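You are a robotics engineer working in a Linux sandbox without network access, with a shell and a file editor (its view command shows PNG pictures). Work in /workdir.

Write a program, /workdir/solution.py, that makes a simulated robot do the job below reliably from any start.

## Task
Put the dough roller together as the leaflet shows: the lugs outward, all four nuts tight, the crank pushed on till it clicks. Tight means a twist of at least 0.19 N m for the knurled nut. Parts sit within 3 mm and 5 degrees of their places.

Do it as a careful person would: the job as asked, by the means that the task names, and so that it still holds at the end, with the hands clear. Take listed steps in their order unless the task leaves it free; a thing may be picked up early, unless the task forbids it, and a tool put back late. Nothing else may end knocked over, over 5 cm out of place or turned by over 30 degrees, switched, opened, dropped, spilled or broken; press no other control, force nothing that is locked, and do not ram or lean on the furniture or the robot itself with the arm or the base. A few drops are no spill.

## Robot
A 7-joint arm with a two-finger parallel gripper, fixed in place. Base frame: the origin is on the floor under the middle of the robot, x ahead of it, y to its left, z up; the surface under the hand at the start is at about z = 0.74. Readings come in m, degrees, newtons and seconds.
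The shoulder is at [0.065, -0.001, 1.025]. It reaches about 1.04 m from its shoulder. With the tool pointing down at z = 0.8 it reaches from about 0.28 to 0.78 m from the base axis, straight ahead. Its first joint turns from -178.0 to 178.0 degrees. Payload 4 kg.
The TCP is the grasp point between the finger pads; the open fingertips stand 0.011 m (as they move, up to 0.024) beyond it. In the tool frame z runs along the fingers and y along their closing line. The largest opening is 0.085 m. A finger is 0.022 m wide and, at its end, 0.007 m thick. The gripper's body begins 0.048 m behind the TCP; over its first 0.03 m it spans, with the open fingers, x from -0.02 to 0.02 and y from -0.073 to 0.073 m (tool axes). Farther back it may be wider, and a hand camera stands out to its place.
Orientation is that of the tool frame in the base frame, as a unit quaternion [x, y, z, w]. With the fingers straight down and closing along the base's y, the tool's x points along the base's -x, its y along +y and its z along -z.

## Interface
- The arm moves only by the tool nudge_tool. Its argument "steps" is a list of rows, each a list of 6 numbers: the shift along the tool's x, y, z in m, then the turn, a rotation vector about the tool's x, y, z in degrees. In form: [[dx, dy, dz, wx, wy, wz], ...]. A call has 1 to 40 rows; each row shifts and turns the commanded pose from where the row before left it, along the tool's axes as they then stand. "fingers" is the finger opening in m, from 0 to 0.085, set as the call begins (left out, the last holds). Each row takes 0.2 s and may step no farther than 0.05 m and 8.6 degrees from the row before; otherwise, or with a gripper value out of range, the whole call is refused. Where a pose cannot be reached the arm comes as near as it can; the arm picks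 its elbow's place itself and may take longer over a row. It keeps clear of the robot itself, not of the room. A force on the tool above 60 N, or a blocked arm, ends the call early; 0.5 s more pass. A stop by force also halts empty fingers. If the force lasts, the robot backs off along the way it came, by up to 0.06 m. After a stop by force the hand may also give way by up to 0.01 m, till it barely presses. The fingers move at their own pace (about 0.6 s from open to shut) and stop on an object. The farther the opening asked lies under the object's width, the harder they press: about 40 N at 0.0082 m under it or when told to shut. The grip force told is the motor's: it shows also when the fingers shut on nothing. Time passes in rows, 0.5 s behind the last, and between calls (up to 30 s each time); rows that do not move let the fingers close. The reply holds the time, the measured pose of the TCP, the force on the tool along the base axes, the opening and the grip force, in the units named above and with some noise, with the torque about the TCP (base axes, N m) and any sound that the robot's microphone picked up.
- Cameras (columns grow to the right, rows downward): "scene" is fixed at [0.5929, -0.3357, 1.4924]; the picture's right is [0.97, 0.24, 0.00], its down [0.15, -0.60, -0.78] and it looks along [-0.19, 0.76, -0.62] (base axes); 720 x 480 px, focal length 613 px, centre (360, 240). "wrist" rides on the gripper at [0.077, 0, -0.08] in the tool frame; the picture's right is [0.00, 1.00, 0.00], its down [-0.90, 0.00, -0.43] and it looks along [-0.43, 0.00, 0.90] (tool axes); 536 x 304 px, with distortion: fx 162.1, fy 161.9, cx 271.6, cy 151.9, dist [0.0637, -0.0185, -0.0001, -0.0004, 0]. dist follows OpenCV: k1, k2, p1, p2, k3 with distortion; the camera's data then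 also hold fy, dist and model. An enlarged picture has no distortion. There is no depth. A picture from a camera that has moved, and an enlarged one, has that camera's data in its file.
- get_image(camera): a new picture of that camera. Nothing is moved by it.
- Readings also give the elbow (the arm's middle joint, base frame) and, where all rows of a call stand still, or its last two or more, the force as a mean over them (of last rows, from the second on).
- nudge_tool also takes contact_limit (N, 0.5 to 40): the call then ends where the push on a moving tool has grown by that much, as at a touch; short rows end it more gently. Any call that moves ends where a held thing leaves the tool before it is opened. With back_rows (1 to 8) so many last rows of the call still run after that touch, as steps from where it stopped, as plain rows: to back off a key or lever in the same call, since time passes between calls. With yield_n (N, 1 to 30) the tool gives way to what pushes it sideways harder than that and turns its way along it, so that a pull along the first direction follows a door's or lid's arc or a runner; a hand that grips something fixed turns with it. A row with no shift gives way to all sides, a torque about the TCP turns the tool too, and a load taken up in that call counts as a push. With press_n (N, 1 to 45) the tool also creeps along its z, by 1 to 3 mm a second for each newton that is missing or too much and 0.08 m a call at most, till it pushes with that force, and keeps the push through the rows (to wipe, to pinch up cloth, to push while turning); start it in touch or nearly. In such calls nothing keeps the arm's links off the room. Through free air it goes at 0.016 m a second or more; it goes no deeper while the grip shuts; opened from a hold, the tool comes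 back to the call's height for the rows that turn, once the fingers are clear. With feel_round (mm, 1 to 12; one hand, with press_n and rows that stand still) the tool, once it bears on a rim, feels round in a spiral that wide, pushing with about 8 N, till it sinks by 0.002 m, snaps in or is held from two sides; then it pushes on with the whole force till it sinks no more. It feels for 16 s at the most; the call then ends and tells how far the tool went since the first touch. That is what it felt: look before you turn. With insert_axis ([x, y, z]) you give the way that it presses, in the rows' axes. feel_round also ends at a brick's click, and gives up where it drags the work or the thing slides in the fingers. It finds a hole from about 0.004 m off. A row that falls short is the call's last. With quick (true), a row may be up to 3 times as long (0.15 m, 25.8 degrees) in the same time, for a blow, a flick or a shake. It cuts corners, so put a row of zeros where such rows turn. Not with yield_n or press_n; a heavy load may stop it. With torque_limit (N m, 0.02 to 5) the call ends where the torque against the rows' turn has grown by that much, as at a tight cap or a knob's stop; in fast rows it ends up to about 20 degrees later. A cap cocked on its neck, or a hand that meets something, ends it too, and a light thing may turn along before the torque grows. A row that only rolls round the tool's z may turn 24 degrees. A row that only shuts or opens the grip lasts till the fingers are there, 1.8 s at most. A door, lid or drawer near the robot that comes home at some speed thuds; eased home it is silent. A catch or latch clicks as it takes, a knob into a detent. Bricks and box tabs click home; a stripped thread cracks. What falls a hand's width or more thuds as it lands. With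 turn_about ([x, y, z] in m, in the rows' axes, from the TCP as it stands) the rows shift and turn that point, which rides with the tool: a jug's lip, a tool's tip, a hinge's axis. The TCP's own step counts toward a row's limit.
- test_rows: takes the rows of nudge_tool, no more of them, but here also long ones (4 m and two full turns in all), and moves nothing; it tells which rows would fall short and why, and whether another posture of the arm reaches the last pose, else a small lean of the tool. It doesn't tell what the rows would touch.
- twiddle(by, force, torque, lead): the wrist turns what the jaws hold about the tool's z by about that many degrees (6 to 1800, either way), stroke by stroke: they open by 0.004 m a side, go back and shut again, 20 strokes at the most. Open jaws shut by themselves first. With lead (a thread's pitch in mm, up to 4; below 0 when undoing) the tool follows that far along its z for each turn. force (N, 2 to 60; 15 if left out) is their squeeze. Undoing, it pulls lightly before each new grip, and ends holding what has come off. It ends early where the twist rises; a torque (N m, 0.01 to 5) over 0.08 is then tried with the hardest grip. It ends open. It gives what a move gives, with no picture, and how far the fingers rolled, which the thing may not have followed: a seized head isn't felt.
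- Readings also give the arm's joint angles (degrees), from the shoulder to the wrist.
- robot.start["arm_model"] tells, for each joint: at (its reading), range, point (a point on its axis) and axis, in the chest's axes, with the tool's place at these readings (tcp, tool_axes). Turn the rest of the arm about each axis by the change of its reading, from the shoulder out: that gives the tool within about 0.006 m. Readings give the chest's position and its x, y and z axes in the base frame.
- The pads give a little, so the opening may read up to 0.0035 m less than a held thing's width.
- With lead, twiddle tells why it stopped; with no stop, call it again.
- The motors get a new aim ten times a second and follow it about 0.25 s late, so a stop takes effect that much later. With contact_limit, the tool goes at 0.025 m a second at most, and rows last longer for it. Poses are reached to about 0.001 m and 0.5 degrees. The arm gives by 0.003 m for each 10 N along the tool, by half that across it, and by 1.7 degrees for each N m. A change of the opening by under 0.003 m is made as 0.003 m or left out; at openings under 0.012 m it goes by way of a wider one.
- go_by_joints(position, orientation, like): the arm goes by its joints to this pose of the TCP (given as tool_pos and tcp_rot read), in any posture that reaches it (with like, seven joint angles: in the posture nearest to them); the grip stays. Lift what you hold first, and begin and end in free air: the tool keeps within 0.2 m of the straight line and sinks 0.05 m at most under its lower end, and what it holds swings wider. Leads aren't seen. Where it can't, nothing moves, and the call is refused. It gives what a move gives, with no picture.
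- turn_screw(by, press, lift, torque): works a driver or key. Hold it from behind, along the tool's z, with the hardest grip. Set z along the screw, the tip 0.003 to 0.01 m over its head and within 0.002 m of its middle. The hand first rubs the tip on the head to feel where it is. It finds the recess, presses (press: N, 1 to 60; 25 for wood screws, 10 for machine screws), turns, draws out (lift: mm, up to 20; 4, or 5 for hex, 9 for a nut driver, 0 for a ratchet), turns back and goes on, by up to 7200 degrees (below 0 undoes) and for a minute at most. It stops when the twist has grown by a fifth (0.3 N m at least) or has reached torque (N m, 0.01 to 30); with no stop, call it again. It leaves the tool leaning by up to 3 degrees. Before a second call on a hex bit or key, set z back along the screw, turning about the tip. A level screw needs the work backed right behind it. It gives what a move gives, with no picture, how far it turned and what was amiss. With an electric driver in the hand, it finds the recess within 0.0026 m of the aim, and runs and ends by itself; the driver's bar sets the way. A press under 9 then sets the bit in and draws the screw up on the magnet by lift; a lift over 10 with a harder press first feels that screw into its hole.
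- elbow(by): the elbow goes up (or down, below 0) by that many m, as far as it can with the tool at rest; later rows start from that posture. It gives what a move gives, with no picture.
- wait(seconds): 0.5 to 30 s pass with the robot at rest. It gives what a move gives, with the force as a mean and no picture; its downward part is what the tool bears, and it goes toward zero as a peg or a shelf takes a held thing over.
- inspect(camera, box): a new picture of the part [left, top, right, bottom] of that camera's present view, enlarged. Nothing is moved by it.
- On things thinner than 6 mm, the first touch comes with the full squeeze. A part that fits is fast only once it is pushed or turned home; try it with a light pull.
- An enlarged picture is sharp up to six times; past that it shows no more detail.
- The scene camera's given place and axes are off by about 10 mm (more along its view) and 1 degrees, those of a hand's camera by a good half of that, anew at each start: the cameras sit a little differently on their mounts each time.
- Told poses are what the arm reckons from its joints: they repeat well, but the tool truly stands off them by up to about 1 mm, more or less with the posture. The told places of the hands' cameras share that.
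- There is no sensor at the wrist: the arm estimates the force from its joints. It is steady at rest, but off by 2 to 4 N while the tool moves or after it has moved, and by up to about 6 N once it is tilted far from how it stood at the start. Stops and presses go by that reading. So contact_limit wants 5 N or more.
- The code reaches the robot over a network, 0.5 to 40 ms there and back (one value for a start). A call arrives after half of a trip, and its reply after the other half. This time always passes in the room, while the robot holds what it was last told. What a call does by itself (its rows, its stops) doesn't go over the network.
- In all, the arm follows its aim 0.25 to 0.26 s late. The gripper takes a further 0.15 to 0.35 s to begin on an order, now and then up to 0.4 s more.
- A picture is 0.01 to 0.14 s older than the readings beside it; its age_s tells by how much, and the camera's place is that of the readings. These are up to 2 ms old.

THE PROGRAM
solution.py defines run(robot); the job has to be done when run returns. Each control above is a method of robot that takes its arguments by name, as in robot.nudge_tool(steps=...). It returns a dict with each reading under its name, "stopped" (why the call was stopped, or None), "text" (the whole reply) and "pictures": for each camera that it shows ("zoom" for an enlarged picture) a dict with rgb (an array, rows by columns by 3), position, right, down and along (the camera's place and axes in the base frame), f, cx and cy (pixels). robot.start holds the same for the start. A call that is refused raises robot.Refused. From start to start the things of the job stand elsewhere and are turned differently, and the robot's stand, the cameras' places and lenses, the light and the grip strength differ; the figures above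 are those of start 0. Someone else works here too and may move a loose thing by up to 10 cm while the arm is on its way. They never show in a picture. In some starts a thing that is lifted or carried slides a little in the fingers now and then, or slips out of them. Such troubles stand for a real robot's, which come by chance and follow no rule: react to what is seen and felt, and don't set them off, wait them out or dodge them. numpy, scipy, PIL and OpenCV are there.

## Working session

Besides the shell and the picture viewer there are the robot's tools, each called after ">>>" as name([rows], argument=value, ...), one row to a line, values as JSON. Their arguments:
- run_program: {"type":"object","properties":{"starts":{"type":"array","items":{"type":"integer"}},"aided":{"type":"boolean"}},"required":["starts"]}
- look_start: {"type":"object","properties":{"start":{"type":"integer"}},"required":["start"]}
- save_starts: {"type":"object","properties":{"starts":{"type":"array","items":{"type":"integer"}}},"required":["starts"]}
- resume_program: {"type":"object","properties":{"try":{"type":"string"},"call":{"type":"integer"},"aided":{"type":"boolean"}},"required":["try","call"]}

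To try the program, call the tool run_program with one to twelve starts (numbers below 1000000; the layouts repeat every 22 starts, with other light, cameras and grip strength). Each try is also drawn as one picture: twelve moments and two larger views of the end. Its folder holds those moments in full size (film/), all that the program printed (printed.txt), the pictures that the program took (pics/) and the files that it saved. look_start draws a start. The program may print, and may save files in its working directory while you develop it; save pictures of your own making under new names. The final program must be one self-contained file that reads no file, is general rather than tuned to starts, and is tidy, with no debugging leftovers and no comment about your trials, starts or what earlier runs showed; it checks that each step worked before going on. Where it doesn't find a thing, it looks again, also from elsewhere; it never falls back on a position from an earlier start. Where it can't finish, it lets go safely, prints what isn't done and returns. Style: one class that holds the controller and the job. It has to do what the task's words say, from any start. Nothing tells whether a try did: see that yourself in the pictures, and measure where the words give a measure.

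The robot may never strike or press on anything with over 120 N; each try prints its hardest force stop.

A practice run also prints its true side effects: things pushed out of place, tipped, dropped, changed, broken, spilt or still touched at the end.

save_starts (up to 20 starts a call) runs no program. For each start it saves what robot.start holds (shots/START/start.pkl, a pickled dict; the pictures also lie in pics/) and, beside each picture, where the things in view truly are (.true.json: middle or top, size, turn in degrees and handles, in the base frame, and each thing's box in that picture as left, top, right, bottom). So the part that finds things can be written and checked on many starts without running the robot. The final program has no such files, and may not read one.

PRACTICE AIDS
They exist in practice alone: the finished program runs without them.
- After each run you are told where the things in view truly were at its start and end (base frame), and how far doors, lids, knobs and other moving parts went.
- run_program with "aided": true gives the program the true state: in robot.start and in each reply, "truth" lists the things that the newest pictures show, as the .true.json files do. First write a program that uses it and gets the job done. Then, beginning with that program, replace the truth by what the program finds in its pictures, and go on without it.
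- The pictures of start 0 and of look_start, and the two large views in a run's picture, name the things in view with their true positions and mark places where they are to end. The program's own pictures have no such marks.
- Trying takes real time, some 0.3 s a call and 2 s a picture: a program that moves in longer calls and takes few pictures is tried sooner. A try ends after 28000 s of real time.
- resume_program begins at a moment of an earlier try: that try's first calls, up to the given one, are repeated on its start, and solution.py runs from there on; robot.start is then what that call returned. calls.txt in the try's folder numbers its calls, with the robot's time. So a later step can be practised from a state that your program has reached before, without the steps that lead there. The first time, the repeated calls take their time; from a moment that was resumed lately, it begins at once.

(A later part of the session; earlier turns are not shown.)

>>> run_program(starts=[3000,3002,3009,3010,2052,2049,2050,2051,2053,2054,2055,2056], aided=true)

```text
start 3000: the program ran to its end; ended at 3860 s after 2127 calls; force stops 0; side effects: none; picture: runs/037_start3000/film.png
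truly, at the start (base frame, m): brass bush middle [0.633, 0.058, 0.75], turned 110.0 degrees; brass bush middle [0.36, 0.166, 0.75], turned 122.0 degrees; spacer block middle [0.496, 0.113, 0.763], turned -16.0 degrees; spacer block middle [0.568, -0.006, 0.763], turned 67.0 degrees; pressure block middle [0.639, 0.383, 0.75], turned -32.0 degrees; pressure block middle [0.557, 0.19, 0.75], turned -55.0 degrees; driving roller middle [0.273, 0.569, 0.774], turned -132.0 degrees; idle roller middle [0.319, 0.648, 0.774], turned -132.0 degrees; bearing bridge middle [0.178, 0.47, 0.746], turned -74.0 degrees; bearing bridge middle [0.241, 0.271, 0.746], turned 47.0 degrees; knurled nut middle [0.538, 0.412, 0.748], turned -121.0 degrees; knurled nut middle [0.587, 0.234, 0.748], turned -39.0 degrees; knurled nut middle [0.51, 0.486, 0.748], turned 109.0 degrees; knurled nut middle [0.502, 0.017, 0.748], turned 138.0 degrees; crank middle [0.757, 0.165, 0.752], turned 12.0 degrees; roller cradle middle [0.288, 0.614, 0.758], turned -42.0 degrees
truly, at the end (base frame, m): brass bush middle [0.377, 0.386, 0.82], turned 135.0 degrees; spacer block middle [0.378, 0.386, 0.853], turned 135.0 degrees; spacer block middle [0.527, 0.236, 0.853], turned -45.0 degrees; pressure block middle [0.527, 0.236, 0.886], turned -45.0 degrees; pressure block middle [0.378, 0.386, 0.886], turned 135.0 degrees; driving roller middle [0.467, 0.296, 0.829], turned 45.0 degrees; idle roller middle [0.452, 0.311, 0.875], turned -135.0 degrees; bearing bridge middle [0.522, 0.242, 0.902], turned -45.0 degrees; bearing bridge middle [0.384, 0.38, 0.902], turned 135.0 degrees; knurled nut middle [0.538, 0.412, 0.748], turned -121.0 degrees; knurled nut middle [0.501, 0.222, 0.916], turned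 67.0 degrees; knurled nut middle [0.405, 0.4, 0.916], turned -113.0 degrees; crank middle [0.757, 0.165, 0.752], turned 12.0 degrees
[461|125] pressure block: the pressure block did not go in
[862|225] nut: FORCED regrip
[1365|365] nut: FORCED regrip
[2126|576] Not finished: no nut was found that could be taken. Still to fit: 1 x nut, 1 x crank
[2127|576] END wall 3136 cpu 188 fitted 13 clock 3859.8

start 3002: the program ran to its end; ended at 2540 s after 1009 calls; force stops 0; side effects: none; picture: runs/037_start3002/film.png
truly, at the start (base frame, m): brass bush middle [0.458, -0.601, 0.75], turned 147.0 degrees; brass bush middle [0.253, -0.62, 0.75], turned -77.0 degrees; spacer block middle [0.331, -0.401, 0.763], turned -167.0 degrees; spacer block middle [0.334, -0.509, 0.763], turned 58.0 degrees; pressure block middle [0.564, -0.552, 0.75], turned 160.0 degrees; pressure block middle [0.258, -0.464, 0.75], turned 87.0 degrees; driving roller middle [0.399, -0.092, 0.774], turned 178.0 degrees; idle roller middle [0.489, -0.076, 0.774], turned 178.0 degrees; bearing bridge middle [0.256, -0.039, 0.746], turned -111.0 degrees; bearing bridge middle [0.265, -0.322, 0.746], turned 80.0 degrees; knurled nut middle [0.297, 0.071, 0.748], turned 1.0 degrees; knurled nut middle [0.532, -0.245, 0.748], turned 30.0 degrees; knurled nut middle [0.323, -0.593, 0.748], turned 167.0 degrees; crank middle [0.499, -0.71, 0.752], turned 8.0 degrees
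truly, at the end (base frame, m): brass bush middle [0.44, -0.506, 0.82], turned -90.0 degrees; spacer block middle [0.44, -0.506, 0.853], turned -90.0 degrees; pressure block middle [0.44, -0.506, 0.886], turned -90.0 degrees; driving roller middle [0.44, -0.418, 0.829], turned -180.0 degrees; idle roller middle [0.44, -0.4, 0.875], turned -180.0 degrees; bearing bridge middle [0.44, -0.498, 0.902], turned 90.0 degrees; bearing bridge middle [0.441, -0.303, 0.902], turned 90.0 degrees; knurled nut middle [0.469, -0.497, 0.916], turned 162.0 degrees; knurled nut middle [0.411, -0.303, 0.916], turned -154.0 degrees; knurled nut middle [0.411, -0.497, 0.916], turned 2.0 degrees; knurled nut middle [0.469, -0.303, 0.916], turned -113.0 degrees; crank middle [0.445, -0.575, 0.797], turned 0.0 degrees
[413|106] nut: the nut has left the fingers
[472|120] nut: FORCED regrip
[513|125] nut: the nut has left the fingers
[564|137] nut: FORCED regrip
[599|142] nut: the nut has left the fingers
[643|153] nut: the nut has left the fingers
[681|163] nut: the nut has left the fingers
[848|191] nut: the nut has left the fingers
[1008|226] The dough roller is put together.
[1009|226] END wall 2513 cpu 191 fitted 15 clock 2539.5

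start 3009: the program ran to its end; ended at 1987 s after 672 calls; force stops 0; side effects: none; picture: runs/037_start3009/film.png
truly, at the start (base frame, m): brass bush middle [0.357, 0.155, 0.75], turned 105.0 degrees; brass bush middle [0.582, 0.055, 0.75], turned 61.0 degrees; spacer block middle [0.662, 0.435, 0.763], turned -80.0 degrees; spacer block middle [0.494, 0.264, 0.763], turned 111.0 degrees; pressure block middle [0.47, 0.188, 0.75], turned -97.0 degrees; pressure block middle [0.734, 0.305, 0.75], turned 75.0 degrees; driving roller middle [0.17, 0.631, 0.774], turned -147.0 degrees; idle roller middle [0.235, 0.696, 0.774], turned -147.0 degrees; bearing bridge middle [0.163, 0.484, 0.746], turned -139.0 degrees; bearing bridge middle [0.242, 0.292, 0.746], turned -113.0 degrees; knurled nut middle [0.509, 0.095, 0.748], turned -140.0 degrees; knurled nut middle [0.577, 0.184, 0.748], turned -91.0 degrees; knurled nut middle [0.154, 0.428, 0.748], turned 115.0 degrees; knurled nut middle [0.329, 0.274, 0.748], turned 120.0 degrees; crank middle [0.582, 0.34, 0.752], turned 53.0 degrees
truly, at the end (base frame, m): brass bush middle [0.457, 0.307, 0.82], turned -45.0 degrees; spacer block middle [0.457, 0.307, 0.853], turned -45.0 degrees; pressure block middle [0.457, 0.307, 0.886], turned -46.0 degrees; driving roller middle [0.395, 0.37, 0.829], turned -135.0 degrees; idle roller middle [0.381, 0.382, 0.875], turned -135.0 degrees; bearing bridge middle [0.313, 0.45, 0.902], turned -45.0 degrees; bearing bridge middle [0.451, 0.313, 0.902], turned -45.0 degrees; knurled nut middle [0.471, 0.334, 0.916], turned -62.0 degrees; knurled nut middle [0.43, 0.293, 0.916], turned -14.0 degrees; knurled nut middle [0.334, 0.471, 0.916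], turned 152.0 degrees; knurled nut middle [0.293, 0.43, 0.916], turned 151.0 degrees; crank middle [0.508, 0.261, 0.797], turned 45.0 degrees
[356|97] pressure block: the fingers did not close on the pressure block as they should
[481|121] nut: FORCED regrip
[498|122] nut: the nut could not be turned (the grip shut on nothing)
[542|128] nut: FORCED regrip
[671|149] The dough roller is put together.
[672|149] END wall 2088 cpu 107 fitted 15 clock 1987.2

start 3010: the program ran to its end; ended at 2310 s after 779 calls; force stops 0; side effects: none; picture: runs/037_start3010/film.png
truly, at the start (base frame, m): brass bush middle [0.478, 0.2, 0.75], turned -19.0 degrees; brass bush middle [0.558, -0.007, 0.75], turned 6.0 degrees; spacer block middle [0.759, 0.209, 0.763], turned 136.0 degrees; spacer block middle [0.688, -0.011, 0.763], turned -159.0 degrees; pressure block middle [0.583, 0.16, 0.75], turned 36.0 degrees; pressure block middle [0.415, 0.056, 0.75], turned -130.0 degrees; driving roller middle [0.511, 0.587, 0.774], turned -179.0 degrees; idle roller middle [0.601, 0.607, 0.774], turned -179.0 degrees; bearing bridge middle [0.411, 0.472, 0.746], turned -179.0 degrees; bearing bridge middle [0.469, 0.365, 0.746], turned 5.0 degrees; knurled nut middle [0.417, 0.232, 0.748], turned 105.0 degrees; knurled nut middle [0.482, 0.289, 0.748], turned 33.0 degrees; knurled nut middle [0.693, 0.203, 0.748], turned 4.0 degrees; knurled nut middle [0.719, 0.275, 0.748], turned 100.0 degrees; crank middle [0.731, 0.093, 0.752], turned -7.0 degrees
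truly, at the end (base frame, m): brass bush middle [0.59, 0.244, 0.82], turned -90.0 degrees; brass bush middle [0.59, 0.456, 0.82], turned 90.0 degrees; spacer block middle [0.59, 0.244, 0.853], turned -90.0 degrees; spacer block middle [0.59, 0.456, 0.853], turned 90.0 degrees; pressure block middle [0.59, 0.244, 0.886], turned -90.0 degrees; pressure block middle [0.59, 0.456, 0.886], turned 90.0 degrees; driving roller middle [0.591, 0.332, 0.829], turned 180.0 degrees; idle roller middle [0.59, 0.35, 0.875], turned 180.0 degrees; bearing bridge middle [0.59, 0.253, 0.902], turned 90.0 degrees; bearing bridge middle [0.591, 0.447, 0.902], turned -90.0 degrees; knurled nut middle [0.561, 0.447, 0.916], turned -180.0 degrees; knurled nut middle [0.619, 0.447, 0.916], turned 77.0 degrees; knurled nut middle [0.561, 0.253, 0.916], turned 23.0 degrees; knurled nut middle [0.619, 0.253, 0.916], turned -77.0 degrees; crank middle [0.595, 0.175, 0.797], turned 0.0 degrees
[228|74] spacer: the spacer has left the fingers
[569|134] nut: the nut did not go in
[583|136] nut: FORCED regrip
[778|162] The dough roller is put together.
[779|162] END wall 2538 cpu 214 fitted 15 clock 2309.9

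start 2052: the program ran to its end; ended at 2148 s after 769 calls; force stops 0; side effects: none; picture: runs/037_start2052/film.png
truly, at the start (base frame, m): brass bush middle [0.144, -0.35, 0.75], turned 144.0 degrees; brass bush middle [0.104, -0.769, 0.75], turned 15.0 degrees; spacer block middle [0.37, -0.62, 0.763], turned 142.0 degrees; spacer block middle [0.067, -0.632, 0.763], turned -43.0 degrees; pressure block middle [-0.033, -0.488, 0.75], turned -20.0 degrees; pressure block middle [0.081, -0.508, 0.75], turned -155.0 degrees; driving roller middle [0.514, -0.2, 0.774], turned 131.0 degrees; idle roller middle [0.587, -0.256, 0.774], turned 131.0 degrees; bearing bridge middle [0.508, -0.016, 0.746], turned -62.0 degrees; bearing bridge middle [0.503, -0.438, 0.746], turned 129.0 degrees; knurled nut middle [0.464, -0.126, 0.748], turned -147.0 degrees; knurled nut middle [0.317, -0.163, 0.748], turned 86.0 degrees; knurled nut middle [0.142, -0.587, 0.748], turned -179.0 degrees; knurled nut middle [0.335, -0.216, 0.748], turned -128.0 degrees; crank middle [0.349, -0.728, 0.752], turned -38.0 degrees
truly, at the end (base frame, m): brass bush middle [0.386, -0.378, 0.82], turned 45.0 degrees; brass bush middle [0.236, -0.527, 0.82], turned -135.0 degrees; spacer block middle [0.236, -0.528, 0.853], turned -135.0 degrees; spacer block middle [0.386, -0.377, 0.853], turned 45.0 degrees; pressure block middle [0.236, -0.528, 0.886], turned -135.0 degrees; pressure block middle [0.386, -0.378, 0.886], turned 45.0 degrees; driving roller middle [0.299, -0.465, 0.829], turned 135.0 degrees; idle roller middle [0.311, -0.452, 0.875], turned 135.0 degrees; bearing bridge middle [0.242, -0.521, 0.902], turned -135.0 degrees; bearing bridge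 middle [0.381, -0.384, 0.902], turned -135.0 degrees; knurled nut middle [0.263, -0.542, 0.916], turned -145.0 degrees; knurled nut middle [0.359, -0.363, 0.916], turned 116.0 degrees; knurled nut middle [0.222, -0.501, 0.916], turned -116.0 degrees; knurled nut middle [0.4, -0.404, 0.916], turned -55.0 degrees; crank middle [0.191, -0.58, 0.797], turned -45.0 degrees
[107|51] bush: the bush has left the fingers
[502|131] nut: the nut has left the fingers
[555|144] nut: FORCED regrip
[608|152] nut: FORCED regrip
[768|176] The dough roller is put together.
[769|176] END wall 2215 cpu 122 fitted 15 clock 2147.9

start 2049: the program ran to its end; ended at 1886 s after 610 calls; force stops 0; side effects: none; picture: runs/037_start2049/film.png
truly, at the start (base frame, m): brass bush middle [0.422, 0.318, 0.75], turned 38.0 degrees; brass bush middle [0.418, 0.141, 0.75], turned -135.0 degrees; spacer block middle [0.292, 0.304, 0.763], turned 100.0 degrees; spacer block middle [0.491, 0.121, 0.763], turned 23.0 degrees; pressure block middle [0.473, 0.55, 0.75], turned -86.0 degrees; pressure block middle [0.555, 0.443, 0.75], turned 70.0 degrees; driving roller middle [0.052, 0.652, 0.774], turned -129.0 degrees; idle roller middle [0.094, 0.734, 0.774], turned -129.0 degrees; bearing bridge middle [-0.053, 0.563, 0.746], turned -73.0 degrees; bearing bridge middle [0.278, 0.64, 0.746], turned 112.0 degrees; knurled nut middle [0.081, 0.384, 0.748], turned -124.0 degrees; knurled nut middle [0.283, 0.215, 0.748], turned -49.0 degrees; knurled nut middle [0.427, 0.243, 0.748], turned 85.0 degrees; knurled nut middle [0.369, 0.258, 0.748], turned -99.0 degrees; crank middle [0.565, 0.313, 0.752], turned 33.0 degrees
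truly, at the end (base frame, m): brass bush middle [0.236, 0.528, 0.82], turned 135.0 degrees; brass bush middle [0.386, 0.377, 0.82], turned -45.0 degrees; spacer block middle [0.386, 0.378, 0.853], turned -45.0 degrees; spacer block middle [0.236, 0.528, 0.853], turned 135.0 degrees; pressure block middle [0.386, 0.377, 0.886], turned -45.0 degrees; pressure block middle [0.236, 0.528, 0.886], turned 135.0 degrees; driving roller middle [0.324, 0.44, 0.829], turned -135.0 degrees; idle roller middle [0.311, 0.453, 0.875], turned -135.0 degrees; bearing bridge middle [0.38, 0.384, 0.902], turned -45.0 degrees; bearing bridge middle [0.242, 0.521, 0.902], turned 135.0 degrees; knurled nut middle [0.263, 0.542, 0.916], turned -89.0 degrees; knurled nut middle [0.4, 0.404, 0.916], turned 11.0 degrees; knurled nut middle [0.359, 0.363, 0.916], turned 169.0 degrees; knurled nut middle [0.222, 0.501, 0.916], turned -22.0 degrees; crank middle [0.438, 0.333, 0.797], turned 45.0 degrees
[430|97] nut: FORCED regrip
[485|103] nut: FORCED regrip
[609|123] The dough roller is put together.
[610|123] END wall 2093 cpu 102 fitted 15 clock 1885.6

start 2050: the program ran to its end; ended at 1918 s after 595 calls; force stops 0; side effects: none; picture: runs/037_start2050/film.png
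truly, at the start (base frame, m): brass bush middle [0.621, 0.091, 0.75], turned 142.0 degrees; brass bush middle [0.768, 0.23, 0.75], turned -87.0 degrees; spacer block middle [0.415, 0.129, 0.763], turned -116.0 degrees; spacer block middle [0.589, 0.494, 0.763], turned 109.0 degrees; pressure block middle [0.214, 0.308, 0.75], turned -32.0 degrees; pressure block middle [0.658, 0.232, 0.75], turned 58.0 degrees; driving roller middle [0.175, 0.662, 0.774], turned -126.0 degrees; idle roller middle [0.213, 0.746, 0.774], turned -126.0 degrees; bearing bridge middle [0.001, 0.656, 0.746], turned 57.0 degrees; bearing bridge middle [0.109, 0.481, 0.746], turned 40.0 degrees; knurled nut middle [0.328, 0.181, 0.748], turned 141.0 degrees; knurled nut middle [0.169, 0.488, 0.748], turned 114.0 degrees; knurled nut middle [0.365, 0.249, 0.748], turned 155.0 degrees; knurled nut middle [0.618, 0.307, 0.748], turned -68.0 degrees; crank middle [0.547, 0.387, 0.752], turned 44.0 degrees
truly, at the end (base frame, m): brass bush middle [0.271, 0.493, 0.82], turned 135.0 degrees; brass bush middle [0.421, 0.343, 0.82], turned -45.0 degrees; spacer block middle [0.271, 0.492, 0.853], turned 135.0 degrees; spacer block middle [0.421, 0.342, 0.853], turned -45.0 degrees; pressure block middle [0.271, 0.492, 0.886], turned 135.0 degrees; pressure block middle [0.421, 0.342, 0.886], turned -45.0 degrees; driving roller middle [0.359, 0.405, 0.829], turned -135.0 degrees; idle roller middle [0.346, 0.417, 0.875], turned -135.0 degrees; bearing bridge middle [0.415, 0.349, 0.902], turned -45.0 degrees; bearing bridge middle [0.277, 0.486, 0.902], turned -45.0 degrees; knurled nut middle [0.395, 0.328, 0.916], turned -158.0 degrees; knurled nut middle [0.298, 0.506, 0.916], turned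 162.0 degrees; knurled nut middle [0.257, 0.465, 0.916], turned -101.0 degrees; knurled nut middle [0.436, 0.369, 0.916], turned -9.0 degrees; crank middle [0.476, 0.3, 0.798], turned 45.0 degrees
[416|98] nut: FORCED regrip
[468|105] nut: FORCED regrip
[594|125] The dough roller is put together.
[595|125] END wall 2166 cpu 83 fitted 15 clock 1918.0

start 2051: the program ran to its end; ended at 1888 s after 625 calls; force stops 0; side effects: none; picture: runs/037_start2051/film.png
truly, at the start (base frame, m): brass bush middle [0.416, 0.086, 0.75], turned -177.0 degrees; brass bush middle [0.545, -0.133, 0.75], turned -3.0 degrees; spacer block middle [0.726, -0.255, 0.763], turned 2.0 degrees; spacer block middle [0.482, -0.214, 0.763], turned -155.0 degrees; pressure block middle [0.663, -0.152, 0.75], turned -144.0 degrees; pressure block middle [0.459, 0.006, 0.75], turned 150.0 degrees; driving roller middle [0.584, 0.38, 0.774], turned 158.0 degrees; idle roller middle [0.675, 0.364, 0.774], turned 158.0 degrees; bearing bridge middle [0.598, 0.207, 0.746], turned 66.0 degrees; bearing bridge middle [0.406, 0.45, 0.746], turned -139.0 degrees; knurled nut middle [0.475, 0.399, 0.748], turned -83.0 degrees; knurled nut middle [0.474, -0.074, 0.748], turned -52.0 degrees; knurled nut middle [0.409, 0.327, 0.748], turned -85.0 degrees; knurled nut middle [0.641, -0.25, 0.748], turned 109.0 degrees; crank middle [0.772, -0.087, 0.752], turned -24.0 degrees
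truly, at the end (base frame, m): brass bush middle [0.59, 0.156, 0.82], turned 90.0 degrees; brass bush middle [0.59, -0.056, 0.82], turned -90.0 degrees; spacer block middle [0.59, -0.056, 0.853], turned -90.0 degrees; spacer block middle [0.59, 0.156, 0.853], turned 90.0 degrees; pressure block middle [0.59, -0.056, 0.886], turned -90.0 degrees; pressure block middle [0.59, 0.156, 0.886], turned 90.0 degrees; driving roller middle [0.591, 0.033, 0.829], turned 180.0 degrees; idle roller middle [0.59, 0.05, 0.875], turned -180.0 degrees; bearing bridge middle [0.591, 0.147, 0.902], turned 90.0 degrees; bearing bridge middle [0.59, -0.048, 0.902], turned 90.0 degrees; knurled nut middle [0.619, -0.047, 0.916], turned -84.0 degrees; knurled nut middle [0.619, 0.147, 0.916], turned 37.0 degrees; knurled nut middle [0.561, 0.147, 0.916], turned -71.0 degrees; knurled nut middle [0.561, -0.047, 0.916], turned -174.0 degrees; crank middle [0.596, -0.124, 0.797], turned 0.0 degrees
[411|99] nut: FORCED regrip
[458|105] nut: FORCED regrip
[624|127] The dough roller is put together.
[625|127] END wall 1937 cpu 107 fitted 15 clock 1887.6

start 2053: the program ran to its end; ended at 2085 s after 683 calls; force stops 0; side effects: none; picture: runs/037_start2053/film.png
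truly, at the start (base frame, m): brass bush middle [0.394, -0.589, 0.75], turned -128.0 degrees; brass bush middle [0.349, -0.7, 0.75], turned 14.0 degrees; spacer block middle [0.321, -0.288, 0.763], turned 175.0 degrees; spacer block middle [0.603, -0.366, 0.763], turned 18.0 degrees; pressure block middle [0.701, -0.37, 0.75], turned 131.0 degrees; pressure block middle [0.619, -0.427, 0.75], turned 173.0 degrees; driving roller middle [0.423, 0.074, 0.774], turned 172.0 degrees; idle roller middle [0.515, 0.08, 0.774], turned 172.0 degrees; bearing bridge middle [0.26, -0.222, 0.746], turned -2.0 degrees; bearing bridge middle [0.325, -0.028, 0.746], turned 19.0 degrees; knurled nut middle [0.529, -0.084, 0.748], turned -81.0 degrees; knurled nut middle [0.395, -0.418, 0.748], turned -158.0 degrees; knurled nut middle [0.382, -0.303, 0.748], turned -90.0 degrees; knurled nut middle [0.315, -0.419, 0.748], turned 164.0 degrees; crank middle [0.506, -0.566, 0.752], turned 37.0 degrees
truly, at the end (base frame, m): brass bush middle [0.49, -0.144, 0.82], turned 90.0 degrees; brass bush middle [0.49, -0.356, 0.82], turned -90.0 degrees; spacer block middle [0.49, -0.144, 0.853], turned 90.0 degrees; spacer block middle [0.49, -0.356, 0.853], turned -90.0 degrees; pressure block middle [0.49, -0.356, 0.886], turned -90.0 degrees; pressure block middle [0.49, -0.144, 0.886], turned 90.0 degrees; driving roller middle [0.49, -0.268, 0.829], turned 180.0 degrees; idle roller middle [0.49, -0.25, 0.875], turned -180.0 degrees; bearing bridge middle [0.491, -0.348, 0.902], turned 90.0 degrees; bearing bridge middle [0.49, -0.152, 0.902], turned -90.0 degrees; knurled nut middle [0.519, -0.347, 0.916], turned -80.0 degrees; knurled nut middle [0.461, -0.153, 0.916], turned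 -80.0 degrees; knurled nut middle [0.519, -0.153, 0.916], turned 81.0 degrees; knurled nut middle [0.461, -0.347, 0.916], turned -118.0 degrees; crank middle [0.494, -0.425, 0.797], turned 0.0 degrees
[473|111] nut: FORCED regrip
[524|120] nut: FORCED regrip
[682|145] The dough roller is put together.
[683|145] END wall 2330 cpu 105 fitted 15 clock 2085.0

start 2054: the program ran to its end; ended at 2246 s after 778 calls; force stops 0; side effects: none; picture: runs/037_start2054/film.png
truly, at the start (base frame, m): brass bush middle [0.633, 0.058, 0.75], turned 110.0 degrees; brass bush middle [0.36, 0.166, 0.75], turned 122.0 degrees; spacer block middle [0.496, 0.113, 0.763], turned -16.0 degrees; spacer block middle [0.568, -0.006, 0.763], turned 67.0 degrees; pressure block middle [0.639, 0.383, 0.75], turned -32.0 degrees; pressure block middle [0.557, 0.19, 0.75], turned -55.0 degrees; driving roller middle [0.273, 0.569, 0.774], turned -132.0 degrees; idle roller middle [0.319, 0.648, 0.774], turned -132.0 degrees; bearing bridge middle [0.178, 0.47, 0.746], turned -74.0 degrees; bearing bridge middle [0.241, 0.271, 0.746], turned 47.0 degrees; knurled nut middle [0.587, 0.234, 0.748], turned -39.0 degrees; knurled nut middle [0.51, 0.486, 0.748], turned 109.0 degrees; knurled nut middle [0.502, 0.017, 0.748], turned 138.0 degrees; crank middle [0.757, 0.165, 0.752], turned 12.0 degrees
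truly, at the end (base frame, m): brass bush middle [0.528, 0.236, 0.82], turned -45.0 degrees; brass bush middle [0.378, 0.387, 0.82], turned 135.0 degrees; spacer block middle [0.378, 0.386, 0.853], turned 135.0 degrees; spacer block middle [0.528, 0.236, 0.853], turned -45.0 degrees; pressure block middle [0.528, 0.236, 0.886], turned -45.0 degrees; pressure block middle [0.378, 0.386, 0.886], turned 135.0 degrees; driving roller middle [0.465, 0.299, 0.829], turned -135.0 degrees; idle roller middle [0.453, 0.311, 0.875], turned -135.0 degrees; bearing bridge middle [0.521, 0.242, 0.902], turned -46.0 degrees; bearing bridge middle [0.384, 0.38, 0.902], turned 134.0 degrees; knurled nut middle [0.542, 0.263, 0.916], turned 42.0 degrees; knurled nut middle [0.501, 0.222, 0.916], turned 24.0 degrees; knurled nut middle [0.364, 0.359, 0.916], turned 17.0 degrees; knurled nut middle [0.405, 0.4, 0.916], turned -118.0 degrees; crank middle [0.578, 0.19, 0.797], turned 45.0 degrees
[420|109] nut: FORCED regrip
[471|116] nut: FORCED regrip
[777|184] The dough roller is put together.
[778|184] END wall 2318 cpu 164 fitted 15 clock 2246.3

start 2055: the program ran to its end; ended at 2045 s after 685 calls; force stops 0; side effects: none; picture: runs/037_start2055/film.png
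truly, at the start (base frame, m): brass bush middle [0.33, 0.316, 0.75], turned -89.0 degrees; brass bush middle [0.663, -0.033, 0.75], turned 20.0 degrees; spacer block middle [0.446, 0.006, 0.763], turned -166.0 degrees; spacer block middle [0.76, 0.237, 0.763], turned 79.0 degrees; pressure block middle [0.314, 0.181, 0.75], turned -129.0 degrees; pressure block middle [0.475, 0.125, 0.75], turned 48.0 degrees; driving roller middle [0.406, 0.613, 0.774], turned -177.0 degrees; idle roller middle [0.495, 0.636, 0.774], turned -177.0 degrees; bearing bridge middle [0.304, 0.785, 0.746], turned 154.0 degrees; bearing bridge middle [0.31, 0.565, 0.746], turned -64.0 degrees; knurled nut middle [0.352, 0.117, 0.748], turned 71.0 degrees; knurled nut middle [0.673, 0.293, 0.748], turned -176.0 degrees; knurled nut middle [0.639, 0.173, 0.748], turned -116.0 degrees; knurled nut middle [0.374, 0.44, 0.748], turned -122.0 degrees; crank middle [0.573, 0.017, 0.752], turned 1.0 degrees
truly, at the end (base frame, m): brass bush middle [0.44, 0.406, 0.82], turned 90.0 degrees; brass bush middle [0.44, 0.194, 0.82], turned -90.0 degrees; spacer block middle [0.44, 0.406, 0.853], turned 90.0 degrees; spacer block middle [0.44, 0.194, 0.853], turned -90.0 degrees; pressure block middle [0.44, 0.406, 0.886], turned 90.0 degrees; pressure block middle [0.44, 0.194, 0.886], turned -90.0 degrees; driving roller middle [0.44, 0.283, 0.829], turned -180.0 degrees; idle roller middle [0.44, 0.299, 0.875], turned -180.0 degrees; bearing bridge middle [0.44, 0.203, 0.902], turned 90.0 degrees; bearing bridge middle [0.44, 0.398, 0.902], turned -90.0 degrees; knurled nut middle [0.411, 0.397, 0.916], turned 161.0 degrees; knurled nut middle [0.469, 0.397, 0.916], turned -131.0 degrees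; knurled nut middle [0.411, 0.203, 0.916], turned -41.0 degrees; knurled nut middle [0.469, 0.203, 0.916], turned -135.0 degrees; crank middle [0.441, 0.126, 0.796], turned 171.0 degrees
[482|115] nut: FORCED regrip
[532|121] nut: FORCED regrip
[684|150] The dough roller is put together.
[685|150] END wall 2207 cpu 131 fitted 15 clock 2044.7

start 2056: the program ran to its end; ended at 2204 s after 787 calls; force stops 0; side effects: none; picture: runs/037_start2056/film.png
truly, at the start (base frame, m): brass bush middle [0.458, -0.601, 0.75], turned 147.0 degrees; brass bush middle [0.253, -0.62, 0.75], turned -77.0 degrees; spacer block middle [0.331, -0.401, 0.763], turned -167.0 degrees; spacer block middle [0.334, -0.509, 0.763], turned 58.0 degrees; pressure block middle [0.564, -0.552, 0.75], turned 160.0 degrees; pressure block middle [0.258, -0.464, 0.75], turned 87.0 degrees; driving roller middle [0.399, -0.092, 0.774], turned 178.0 degrees; idle roller middle [0.489, -0.076, 0.774], turned 178.0 degrees; bearing bridge middle [0.256, -0.039, 0.746], turned -111.0 degrees; bearing bridge middle [0.265, -0.322, 0.746], turned 80.0 degrees; knurled nut middle [0.297, 0.071, 0.748], turned 1.0 degrees; knurled nut middle [0.532, -0.245, 0.748], turned 30.0 degrees; knurled nut middle [0.323, -0.593, 0.748], turned 167.0 degrees; crank middle [0.499, -0.71, 0.752], turned 8.0 degrees
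truly, at the end (base frame, m): brass bush middle [0.44, -0.506, 0.82], turned -90.0 degrees; spacer block middle [0.44, -0.506, 0.853], turned -90.0 degrees; pressure block middle [0.44, -0.506, 0.886], turned -90.0 degrees; pressure block middle [0.44, -0.294, 0.886], turned 90.0 degrees; driving roller middle [0.44, -0.418, 0.829], turned -180.0 degrees; idle roller middle [0.439, -0.4, 0.875], turned -180.0 degrees; bearing bridge middle [0.439, -0.497, 0.902], turned -90.0 degrees; bearing bridge middle [0.44, -0.302, 0.902], turned 90.0 degrees; knurled nut middle [0.469, -0.497, 0.916], turned -12.0 degrees; knurled nut middle [0.411, -0.497, 0.916], turned 4.0 degrees; knurled nut middle [0.411, -0.303, 0.916], turned -119.0 degrees; crank middle [0.444, -0.575, 0.797], turned 0.0 degrees
[99|43] bush: the bush has left the fingers
[266|75] spacer: the spacer has left the fingers
[302|85] spacer: the spacer has left the fingers
[541|136] nut: FORCED regrip
[591|144] nut: FORCED regrip
[737|165] crank: the hand did not get where it was to go (None)
[738|165] backing out: the hand did not get where it was to go (None)
[740|165] backing out: the hand did not get where it was to go (None)
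[786|173] The dough roller is put together.
[787|173] END wall 2319 cpu 172 fitted 15 clock 2204.3
```

```bash
cd /workdir && grep -v "REFUSED\|HOP OFF" runs/037_start3000/log.txt | grep -n "recognise\|search\|scan" | grep "nut\|search" | cut -c1-230 | head -70
```

```text
3:[ 34|  9] search ['bush', 'driving roller', 'spacer', 'idle roller', 'pressure block', 'bridge', 'nut', 'crank'] mishap False
10:[ 47| 19] recognise 1 ('nut',) [-80.0, 160.0, 15.0] [[0.45, 0.0]] -> ('nut', '[-81.1, 160.3, 0.3] yaw 46.0 tilt 0.1', 'err [0.6, -6.6, 0.3] yaw 0.0 vs 109.0 tilt 0') 0.1s
11:[ 47| 19] scan 0 -> 6 missing ['bush', 'spacer', 'pressure block', 'nut', 'crank']
16:[ 56| 25] recognise 1 ('nut',) [243.0, -168.0, 15.0] [[0.56, 0.0]] -> ('nut', '[242.8, -168.4, -0.4] yaw 45.3 tilt 0.1', 'err [-2.6, 1.0, 0.4] yaw -0.7 vs 138.0 tilt 0') 0.1s
17:[ 57| 26] recognise 1 ('nut',) [151.0, 43.0, 15.0] [[0.53, 0.0]] -> ('nut', '[150.3, 44.9, -0.1] yaw 46.5 tilt 0.1', 'err [1.4, -1.2, 0.3] yaw 0.5 vs -39.0 tilt 0') 0.0s
18:[ 57| 26] scan 6 -> 12 missing ['bush', 'pressure block', 'nut']
21:[ 64| 30] recognise 1 ('nut',) [146.0, 447.0, 15.0] [[0.08, 0.0]] -> None 0.0s
22:[ 65| 31] recognise 1 ('nut',) [-14.0, 136.0, 15.0] [[0.44, 0.0]] -> None 0.0s
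23:[ 65| 31] scan 12 -> 13 missing ['bush', 'nut']
26:[ 71| 34] scan 13 -> 14 missing ['nut']
27:[ 76| 36] recognise 1 ('nut',) [49.0, 442.0, 15.0] [[0.1, 0.0]] -> None 0.0s
28:[ 77| 37] recognise 1 ('nut',) [-65.0, 442.0, 16.0] [[0.16, 0.0]] -> None 0.0s
29:[ 77| 37] scan 14 -> 14 missing ['nut']
30:[ 82| 39] recognise 1 ('nut',) [81.0, 451.0, 15.0] [[0.12, 0.0]] -> None 0.0s
31:[ 82| 39] scan 14 -> 14 missing ['nut']
35:[ 89| 43] scan 14 -> 14 missing ['nut']
36:[ 93| 44] scan 14 -> 14 missing ['nut']
37:[ 97| 45] scan 14 -> 14 missing ['nut']
38:[100| 46] scan 14 -> 14 missing ['nut']
39:[104| 47] scan 14 -> 14 missing ['nut']
40:[108| 48] scan 14 -> 14 missing ['nut']
41:[125| 54] recognise 3 ['nut'] [-14.0, 134.0, 14.0] [[0.44, 0.42, 0.37]] -> None 2.1s
42:[130| 55] scan 14 -> 14 missing ['nut']
43:[134| 56] scan 14 -> 14 missing ['nut']
44:[138| 57] scan 14 -> 14 missing ['nut']
45:[142| 58] scan 14 -> 14 missing ['nut']
46:[146| 59] scan 14 -> 14 missing ['nut']
47:[161| 65] recognise 3 ['nut'] [174.0, -32.0, 210.0] [[0.15, 0.14, 0.14]] -> None 1.7s
48:[164| 66] scan 14 -> 14 missing ['nut']
49:[167| 67] scan 14 -> 14 missing ['nut']
50:[171| 68] scan 14 -> 14 missing ['nut']
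51:[175| 69] scan 14 -> 14 missing ['nut']
52:[192| 75] recognise 3 ['nut'] [-13.0, 136.0, 14.0] [[0.45, 0.37, 0.37]] -> None 2.7s
53:[197| 76] scan 14 -> 14 missing ['nut']
54:[201| 77] scan 14 -> 14 missing ['nut']
55:[218| 83] recognise 3 ['nut'] [259.0, 59.0, 10.0] [[0.01, 0.01, 0.01]] -> None 2.0s
56:[223| 84] scan 14 -> 14 missing ['nut']
57:[235| 85] scan 14 -> 14 missing ['nut']
58:[239| 86] scan 14 -> 14 missing ['nut']
59:[239| 86] searched; unfound {'nut'} [('leaflet', '[-320.0, 217.3, 0.4] yaw 1.4 tilt 0.0'), ('cradle', '[-328.8, 94.2, 0.5] yaw 2.5 tilt 0.1')]
61:[242| 87] scan 14 -> 14 missing ['nut']
79:[268| 92] scan 13 -> 13 missing ['nut']
108:[305| 99] scan 12 -> 12 missing ['nut']
132:[342|105] scan 11 -> 11 missing ['nut']
154:[378|110] scan 10 -> 10 missing ['nut']
180:[410|115] scan 9 -> 9 missing ['nut']
198:[438|121] scan 8 -> 8 missing ['nut']
240:[482|129] scan 7 -> 7 missing ['nut']
243:[488|131] scan 7 -> 7 missing ['nut']
266:[517|137] scan 6 -> 6 missing ['nut']
283:[544|142] scan 5 -> 5 missing ['nut']
307:[576|146] search ['nut'] mishap [-300.0, -30.0, 0.0]
308:[581|147] scan 4 -> 4 missing ['nut']
309:[584|148] scan 4 -> 4 missing ['nut']
310:[588|149] scan 4 -> 4 missing ['nut']
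311:[592|150] scan 4 -> 4 missing ['nut']
312:[609|156] recognise 3 ['nut'] [-15.0, 134.0, 14.0] [[0.34, 0.34, 0.34]] -> None 1.7s
313:[614|157] scan 4 -> 4 missing ['nut']
314:[618|158] scan 4 -> 4 missing ['nut']
315:[622|159] scan 4 -> 4 missing ['nut']
316:[626|160] scan 4 -> 4 missing ['nut']
317:[630|161] scan 4 -> 4 missing ['nut']
318:[634|162] scan 4 -> 4 missing ['nut']
319:[637|163] scan 4 -> 4 missing ['nut']
320:[641|164] scan 4 -> 4 missing ['nut']
321:[645|165] scan 4 -> 4 missing ['nut']
322:[662|171] recognise 3 ['nut'] [-16.0, 133.0, 18.0] [[0.35, 0.35, 0.34]] -> None 1.6s
323:[667|172] scan 4 -> 4 missing ['nut']
324:[671|173] scan 4 -> 4 missing ['nut']
325:[675|174] scan 4 -> 4 missing ['nut']
```

```bash
cd /workdir && grep -B14 -A16 "crank: the hand did not" runs/037_start2056/log.txt | cut -c1-330; echo ------; grep -B8 -A6 "could not be turned" runs/037_start3009/log.txt | cut -c1-330; echo -----; grep -B4 "nut has left" runs/037_start3002/log.txt | cut -c1-260
```

```text
[728|164]    . twiddle 0 {'by': 360.0, 'force': 15.0, 'torque': 0.304, 'lead': 1.0} t 2019.9 F [-1.1, 0.0, -1.7] T [-0.03, -0.06, -0.14] op 0.0384 0.0 j [-42.0, 57.0, 27.0, 37.0, -18.0, 93.0, -92.0] | fingers rolled: 360.0 / strokes: 3
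[728|164] short 0.85 off [-0.68, 0.22, 0.85] F [0.0, -1.1, -1.7]
[729|164]    . twiddle 0 {'by': 360.0, 'force': 15.0, 'torque': 0.304, 'lead': 1.0} t 2051.8 F [-1.6, 0.9, -1.1] T [0.05, -0.22, -0.13] op 0.0384 0.0 j [-42.0, 57.0, 26.0, 36.0, -18.0, 93.0, -93.0] | fingers rolled: 360.0 / strokes: 3
[729|164] short -0.05 off [-0.38, 0.12, -0.05] F [-0.9, -1.6, -1.1]
[730|164]    . twiddle 0 {'by': 360.0, 'force': 15.0, 'torque': 0.304, 'lead': 1.0} t 2083.8 F [0.5, -0.1, -1.6] T [0.07, 0.18, 0.0] op 0.0384 0.0 j [-43.0, 58.0, 25.0, 34.0, -18.0, 95.0, -93.0] | fingers rolled: 360.0 / strokes: 3
[730|164] short -0.65 off [0.32, 0.02, -0.65] F [0.1, 0.5, -1.6]
[731|164]    . twiddle 0 {'by': 360.0, 'force': 15.0, 'torque': 0.304, 'lead': 1.0} t 2095.7 F [-0.4, -1.1, -0.5] T [0.22, -0.05, -0.02] op 0.0384 0.1 j [-41.0, 57.0, 28.0, 37.0, -20.0, 93.0, -112.0] | fingers rolled: 11.0 / strokes: 2 / stopped: the twist at the wrist rose to the torque asked for
[731|164] short -0.45 off [-0.08, 0.32, -0.45] F [1.1, -0.4, -0.5]
[732|164]    . twiddle 0 {'by': 90.0, 'force': 15.0, 'torque': 0.456, 'lead': 1.0} t 2107.4 F [-1.3, -0.6, -1.2] T [0.09, -0.05, -0.03] op 0.0384 0.1 j [-41.0, 57.0, 30.0, 37.0, -21.0, 93.0, -122.0] | fingers rolled: 1.0 / strokes: 2 / stopped: the twist at the wrist rose to the torque asked for
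[736|165] sight_frame share 0.53 64 x [-0.62, 0.45, 0.0, 0.26, 0.02, 0.31]
[736|165] sight_seated nut [0.62, 0.62, 0.18, 0.16, 0.16] ([0.27, -0.1, -1.03], 0.78, 'err [-0.8, -0.6, -1.7] yaw 14.9 vs -12.0 tilt 0')
[736|165] == fitted nut clock 2111.1
[736|165] choose crank STAGE w24 cost 55 at [271.6, 20.5, 11.9] yaw 7.5 tilt 0.0 lean 15>-172 j4 32 j6 62 j7 -29 2.3s
[737|165] MOVE FAILED [0.029, 0.162] from j [-43.0, 58.0, 30.0, 25.0, -22.0, 104.0, -125.0] at j [-48.0, 62.0, 28.0, 4.0, -24.0, 118.0, -129.0] want False tool [0.469, -0.492, 1.042] | out of reach, approached as far as the arm can: row 4 (row 4: joint 6 at its end (1 is at the shoulder); short by 0.011 m and 0.0 degrees)
[737|165] !! crank: the hand did not get where it was to go (None)
[738|165] MOVE FAILED [0.027, 0.281] from j [-48.0, 62.0, 28.0, 4.0, -24.0, 118.0, -129.0] at j [-48.0, 61.0, 29.0, 6.0, -24.0, 118.0, -128.0] want False tool [0.468, -0.492, 1.044] | out of reach, approached as far as the arm can: row 1 (row 1: joint 6 at its end (1 is at the shoulder); short by 0.008 m and 0.0 degrees)
[738|165] !! backing out: the hand did not get where it was to go (None)
[739|165]    . elbow j [-48.0, 61.0, 29.0, 6.0, -24.0, 118.0, -128.0] -> [-47.0, 61.0, 29.0, 6.0, -24.0, 118.0, -128.0] tool moved [0.4, 0.2, 0.3] None
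[740|165] MOVE FAILED [0.025, 0.281] from j [-47.0, 61.0, 29.0, 6.0, -24.0, 118.0, -128.0] at j [-47.0, 61.0, 29.0, 6.0, -24.0, 118.0, -129.0] want False tool [0.469, -0.49, 1.045] | out of reach, approached as far as the arm can: row 1 (row 1: joint 6 at its end (1 is at the shoulder); short by 0.006 m and 0.0 degrees)
[740|165] !! backing out: the hand did not get where it was to go (None)
[741|165]    . elbow j [-47.0, 61.0, 29.0, 6.0, -24.0, 118.0, -129.0] -> [-47.0, 61.0, 29.0, 6.0, -24.0, 118.0, -129.0] tool moved [-0.1, -0.1, -0.2] None
[742|165] choose crank STAGE w24 cost 55 at [271.6, 20.5, 11.9] yaw 7.5 tilt 0.0 lean 15>-172 j4 32 j6 62 j7 -29 2.1s
[748|167] sight_lying True [0.78, 0.78] [271.8, 21.3, 13.6] yaw 7.6 tilt 0.0 err [-0.4, -0.9, 0.9] yaw -82.5 vs 8.0 tilt 90
[753|168] sight_held share 0.72 0.72 329 moved [-0.7, -0.2, 1.4] -0.2 0.2s [271.0, 20.8, 53.3] yaw 7.7 tilt 0.5 err [-0.8, -1.0, -0.8] yaw -82.4 vs 8.0 tilt 90
[753|168] route 16 0.1s [-57.0, 71.0, 0.0, 29.0, 7.0, 67.0, -28.0] [-70.0, 42.0, 0.0, 91.0, 5.0, 32.0, -14.0]
[755|168] carried t 4.6 j [-71.0, 42.0, -2.0, 91.0, 7.0, 32.0, -15.0] miss [0.0008, 0.117]
[757|168]    . nudge_tool 10 {'contact_limit': 6.0} t 2149.7 F [-1.8, -0.3, -0.6] T [0.13, -0.19, 0.11] op 0.024 38.5 j [-71.0, 48.0, -1.0, 92.0, 7.0, 25.0, -16.0] | stopped in row 10: touch
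[759|168] set down crank [163.0, -190.0, 12.0] yaw 10.1 tilt 0.0 lean 15>-170 j4 92 j6 25 j7 -15 kept True
[759|168] choose crank seat w24 cost 24 at [163.0, -190.0, 12.0] yaw 10.1 tilt 0.0 lean 5>10 j4 63 j6 63 j7 -8 1.3s
[766|170] sight_lying True [0.78, 0.78] [162.6, -190.4, 12.8] yaw 10.1 tilt 0.0 err [-0.3, -0.7, 0.2] yaw -79.9 vs 10.0 tilt 90
[771|171] sight_held share 0.62 0.62 343 moved [-0.4, -0.0, 1.3] 0.6 0.2s [162.3, -190.7, 51.9] yaw 10.3 tilt 0.7 err [-0.4, -0.2, -0.3] yaw -79.8 vs 10.0 tilt 90
------
[492|122] short 3.59 off [0.52, -0.51, 3.59] F [-0.7, 0.4, 1.5]
[493|122]    . twiddle 0 {'by': 360.0, 'force': 15.0, 'torque': 0.304, 'lead': 1.0} t 932.5 F [-1.3, -0.7, 0.9] T [0.26, -0.32, -0.27] op 0.0383 0.1 j [67.0, 36.0, 13.0, 75.0, -9.0, 68.0, -98.0] | fingers rolled: 360.0 / strokes: 4
[493|122] short 3.09 off [0.38, -0.51, 3.09] F [-0.4, -1.4, 0.9]
[494|122]    . twiddle 0 {'by': 360.0, 'force': 15.0, 'torque': 0.304, 'lead': 1.0} t 965.8 F [1.3, 0.0, 1.9] T [0.13, 0.15, -0.08] op 0.0383 0.0 j [67.0, 36.0, 15.0, 76.0, -10.0, 68.0, -97.0] | fingers rolled: 360.0 / strokes: 4
[494|122] short 2.39 off [0.17, -0.44, 2.39] F [0.9, 0.9, 1.9]
[496|122]    . twiddle 0 {'by': 360.0, 'force': 15.0, 'torque': 0.304, 'lead': 1.0} t 998.7 F [-0.7, -1.4, 0.9] T [0.27, -0.09, -0.07] op 0.0383 0.1 j [67.0, 36.0, 14.0, 76.0, -10.0, 67.0, -98.0] | fingers rolled: 360.0 / strokes: 4
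[496|122] short -0.61 off [0.38, -0.65, -0.61] F [0.5, -1.5, 0.9]
[497|122]    . twiddle 0 {'by': 360.0, 'force': 15.0, 'torque': 0.304, 'lead': 1.0} t 1050.4 F [-1.1, -0.1, -0.5] T [0.13, -0.2, -0.15] op 0.0 26.4 j [99.0, 54.0, 78.0, 81.0, -53.0, 85.0, 0.0] | fingers rolled: 136.0 / strokes: 7 / stopped: the grip shut on nothing
[498|122] !! nut: the nut could not be turned (the grip shut on nothing)
[504|123] sight_frame share 0.5 120 x [0.57, -0.12, 0.34, 0.48, 0.11, 0.02]
[504|123] sight_seated nut [0.66, 0.66, 0.18, 0.2, 0.22] ([-0.05, -0.28, -0.43], 0.25, 'err [0.4, 0.7, -1.5] yaw -45.1 vs 22.0 tilt 0')
[504|123] plan_turning lean 0>-180 j4 74 j6 69 j7 75 0.9s
[508|123] short -0.21 off [0.52, -0.51, -0.21] F [0.8, -1.3, 2.3]
[509|123]    . twiddle 0 {'by': 360.0, 'force': 15.0, 'torque': 0.304, 'lead': 1.0} t 1086.8 F [0.3, 0.7, 1.2] T [0.17, 0.04, -0.18] op 0.0392 0.1 j [80.0, 40.0, 38.0, 76.0, -25.0, 73.0, -99.0] | fingers rolled: 179.0 / strokes: 3 / stopped: the twist at the wrist rose to the torque asked for
[509|123] short -1.01 off [0.45, -0.3, -1.01] F [-0.3, 0.7, 1.2]
-----
[411|106] sight_held share 0.62 0.62 160 moved [-0.7, -0.0, 0.5] 0.1 0.2s [-155.6, 92.4, 40.5] yaw 89.4 tilt 0.3 err [-0.2, -0.2, -1.5] yaw -0.7 vs 29.0 tilt 0
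[411|106] route 15 0.1s [-27.0, 44.0, 0.0, 86.0, 0.0, 49.0, 72.0] [-36.0, 30.0, 0.0, 77.0, 0.0, 73.0, 81.0]
[412|106]    . nudge_tool 10 {} t 724.4 F [0.8, -0.2, -0.3] T [-0.04, 0.13, 0.02] op 0.0 34.2 j [-31.0, 34.0, -0.0, 79.0, 0.0, 67.0, 74.0] | heard: thud / stopped in row 10: the held thing left the tool
[413|106] MOVE FAILED [0.001, 0.3] from j [-27.0, 44.0, 0.0, 86.0, 0.0, 49.0, 72.0] at j [-31.0, 34.0, -0.0, 79.0, 0.0, 67.0, 74.0] want [-30.0, 34.0, 0.0, 79.0, 0.0, 68.0, 75.0] tool [0.511, -0.265, 0.945] | 
[413|106] !! nut: the nut has left the fingers
--
[509|125]    . elbow j [-44.0, 34.0, 18.0, 107.0, -9.0, 49.0, 30.0] -> [-44.0, 34.0, 18.0, 107.0, -9.0, 49.0, 30.0] tool moved [0.0, 0.3, 0.1] None
[511|125]    . elbow j [-53.0, 46.0, 23.0, 82.0, -18.0, 64.0, 14.0] -> [-57.0, 45.0, 15.0, 82.0, -11.0, 63.0, 9.0] tool moved [0.5, 0.3, 0.2] None
[511|125] carried t 16.7 j [-57.0, 45.0, 15.0, 82.0, -11.0, 63.0, 9.0] miss [0.001, 0.2599]
[513|125] MOVE FAILED [0.001, 0.355] from j [-57.0, 45.0, 15.0, 82.0, -11.0, 63.0, 9.0] at j [-57.0, 48.0, 14.0, 83.0, -12.0, 60.0, 10.0] want [-65.0, 48.0, 0.0, 83.0, 0.0, 59.0, 0.0] tool [0.267, -0.455, 0.797] | 
[513|125] !! nut: the nut has left the fingers
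--
[597|142] sight_held share 0.62 0.64 171 moved [-1.3, -0.1, 0.6] -0.4 0.2s [-61.3, 131.3, 12.4] yaw 89.4 tilt 0.4 err [-0.4, -0.6, -0.5] yaw -0.7 vs 16.0 tilt 0
[597|142] route 61 7.8s [-22.0, 64.0, 0.0, 53.0, 23.0, 75.0, 57.0] [-63.0, 57.0, 0.0, 61.0, 3.0, 86.0, 7.0]
[598|142]    . nudge_tool 10 {} t 1432.8 F [-0.6, -0.3, 0.5] T [0.22, -0.12, 0.13] op 0.0 33.6 j [-19.0, 62.0, 0.0, 52.0, 22.0, 78.0, 56.0] | stopped in row 8: the held thing left the tool
[599|142] MOVE FAILED [0.015, 0.132] from j [-22.0, 64.0, 0.0, 53.0, 23.0, 74.0, 58.0] at j [-19.0, 62.0, 0.0, 52.0, 22.0, 78.0, 56.0] want [-18.0, 61.0, 0.0, 52.0, 22.0, 80.0, 56.0] tool [0.589, -0.305, 0.812] | 
[599|142] !! nut: the nut has left the fingers
--
[639|153]    . elbow j [-18.0, 32.0, 14.0, 114.0, 1.0, 46.0, 34.0] -> [-18.0, 32.0, 14.0, 114.0, 1.0, 47.0, 34.0] tool moved [0.2, -0.1, 0.5] None
[641|153]    . elbow j [-34.0, 33.0, 24.0, 114.0, -12.0, 51.0, 27.0] -> [-43.0, 32.0, 12.0, 114.0, -4.0, 50.0, 18.0] tool moved [0.4, 0.0, 0.0] None
[642|153]    . nudge_tool 10 {} t 1515.3 F [-1.1, 0.3, 1.6] T [-0.14, -0.18, -0.02] op 0.0 33.4 j [-52.0, 45.0, 15.0, 86.0, -8.0, 67.0, 15.0] | stopped in row 10: the held thing left the tool
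[643|153] MOVE FAILED [0.0, 0.175] from j [-43.0, 32.0, 12.0, 114.0, -4.0, 50.0, 18.0] at j [-52.0, 45.0, 15.0, 86.0, -8.0, 67.0, 15.0] want [-61.0, 45.0, 0.0, 86.0, 2.0, 66.0, 6.0] tool [0.269, -0.391, 0.824] | 
[643|153] !! nut: the nut has left the fingers
--
[678|163] sight_held share 0.63 0.66 173 moved [0.2, -0.1, -0.6] 2.2 0.2s [-472.1, -142.8, 41.7] yaw 90.8 tilt 2.4 err [0.6, 0.5, -0.5] yaw 0.8 vs 1.0 tilt 0
[678|163] route 42 0.3s [16.0, 26.0, 0.0, 131.0, -0.0, 33.0, -0.0] [-67.0, 53.0, 0.0, 66.0, 1.0, 73.0, 2.0]
[680|163]    . nudge_tool 10 {} t 1579.9 F [0.0, 0.8, 0.8] T [-0.22, 0.07, 0.03] op 0.0 33.2 j [-32.0, 26.0, 14.0, 126.0, -4.0, 39.0, 25.0] | stopped in row 10: the held thing left the tool
[681|163] MOVE FAILED [0.001, 0.211] from j [-7.0, 20.0, 7.0, 138.0, -0.0, 33.0, 12.0] at j [-32.0, 26.0, 14.0, 126.0, -4.0, 39.0, 25.0] want [-42.0, 26.0, 0.0, 125.0, 6.0, 39.0, 15.0] tool [0.254, -0.2, 0.824] | 
[681|163] !! nut: the nut has left the fingers
--
[844|191] route 33 0.3s [-65.0, 41.0, 0.0, 95.0, -0.0, 44.0, -4.0] [-50.0, 52.0, 0.0, 36.0, 0.0, 92.0, 80.0]
[846|191]    . elbow j [-68.0, 55.0, -8.0, 60.0, 7.0, 65.0, 32.0] -> [-68.0, 55.0, -8.0, 60.0, 7.0, 65.0, 32.0] tool moved [-0.7, -0.1, 0.9] None
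[847|191]    . nudge_tool 10 {} t 2076.5 F [-0.5, 1.0, -0.5] T [-0.11, -0.07, 0.13] op 0.0 30.3 j [-64.0, 64.0, -14.0, 34.0, 13.0, 82.0, 62.0] | stopped in row 9: the held thing left the tool
[848|191] MOVE FAILED [0.022, 0.381] from j [-68.0, 55.0, -8.0, 60.0, 7.0, 65.0, 32.0] at j [-64.0, 64.0, -14.0, 34.0, 13.0, 82.0, 62.0] want [-61.0, 63.0, 0.0, 31.0, 0.0, 86.0, 66.0] tool [0.394, -0.602, 0.863] | 
[848|191] !! nut: the nut has left the fingers
```

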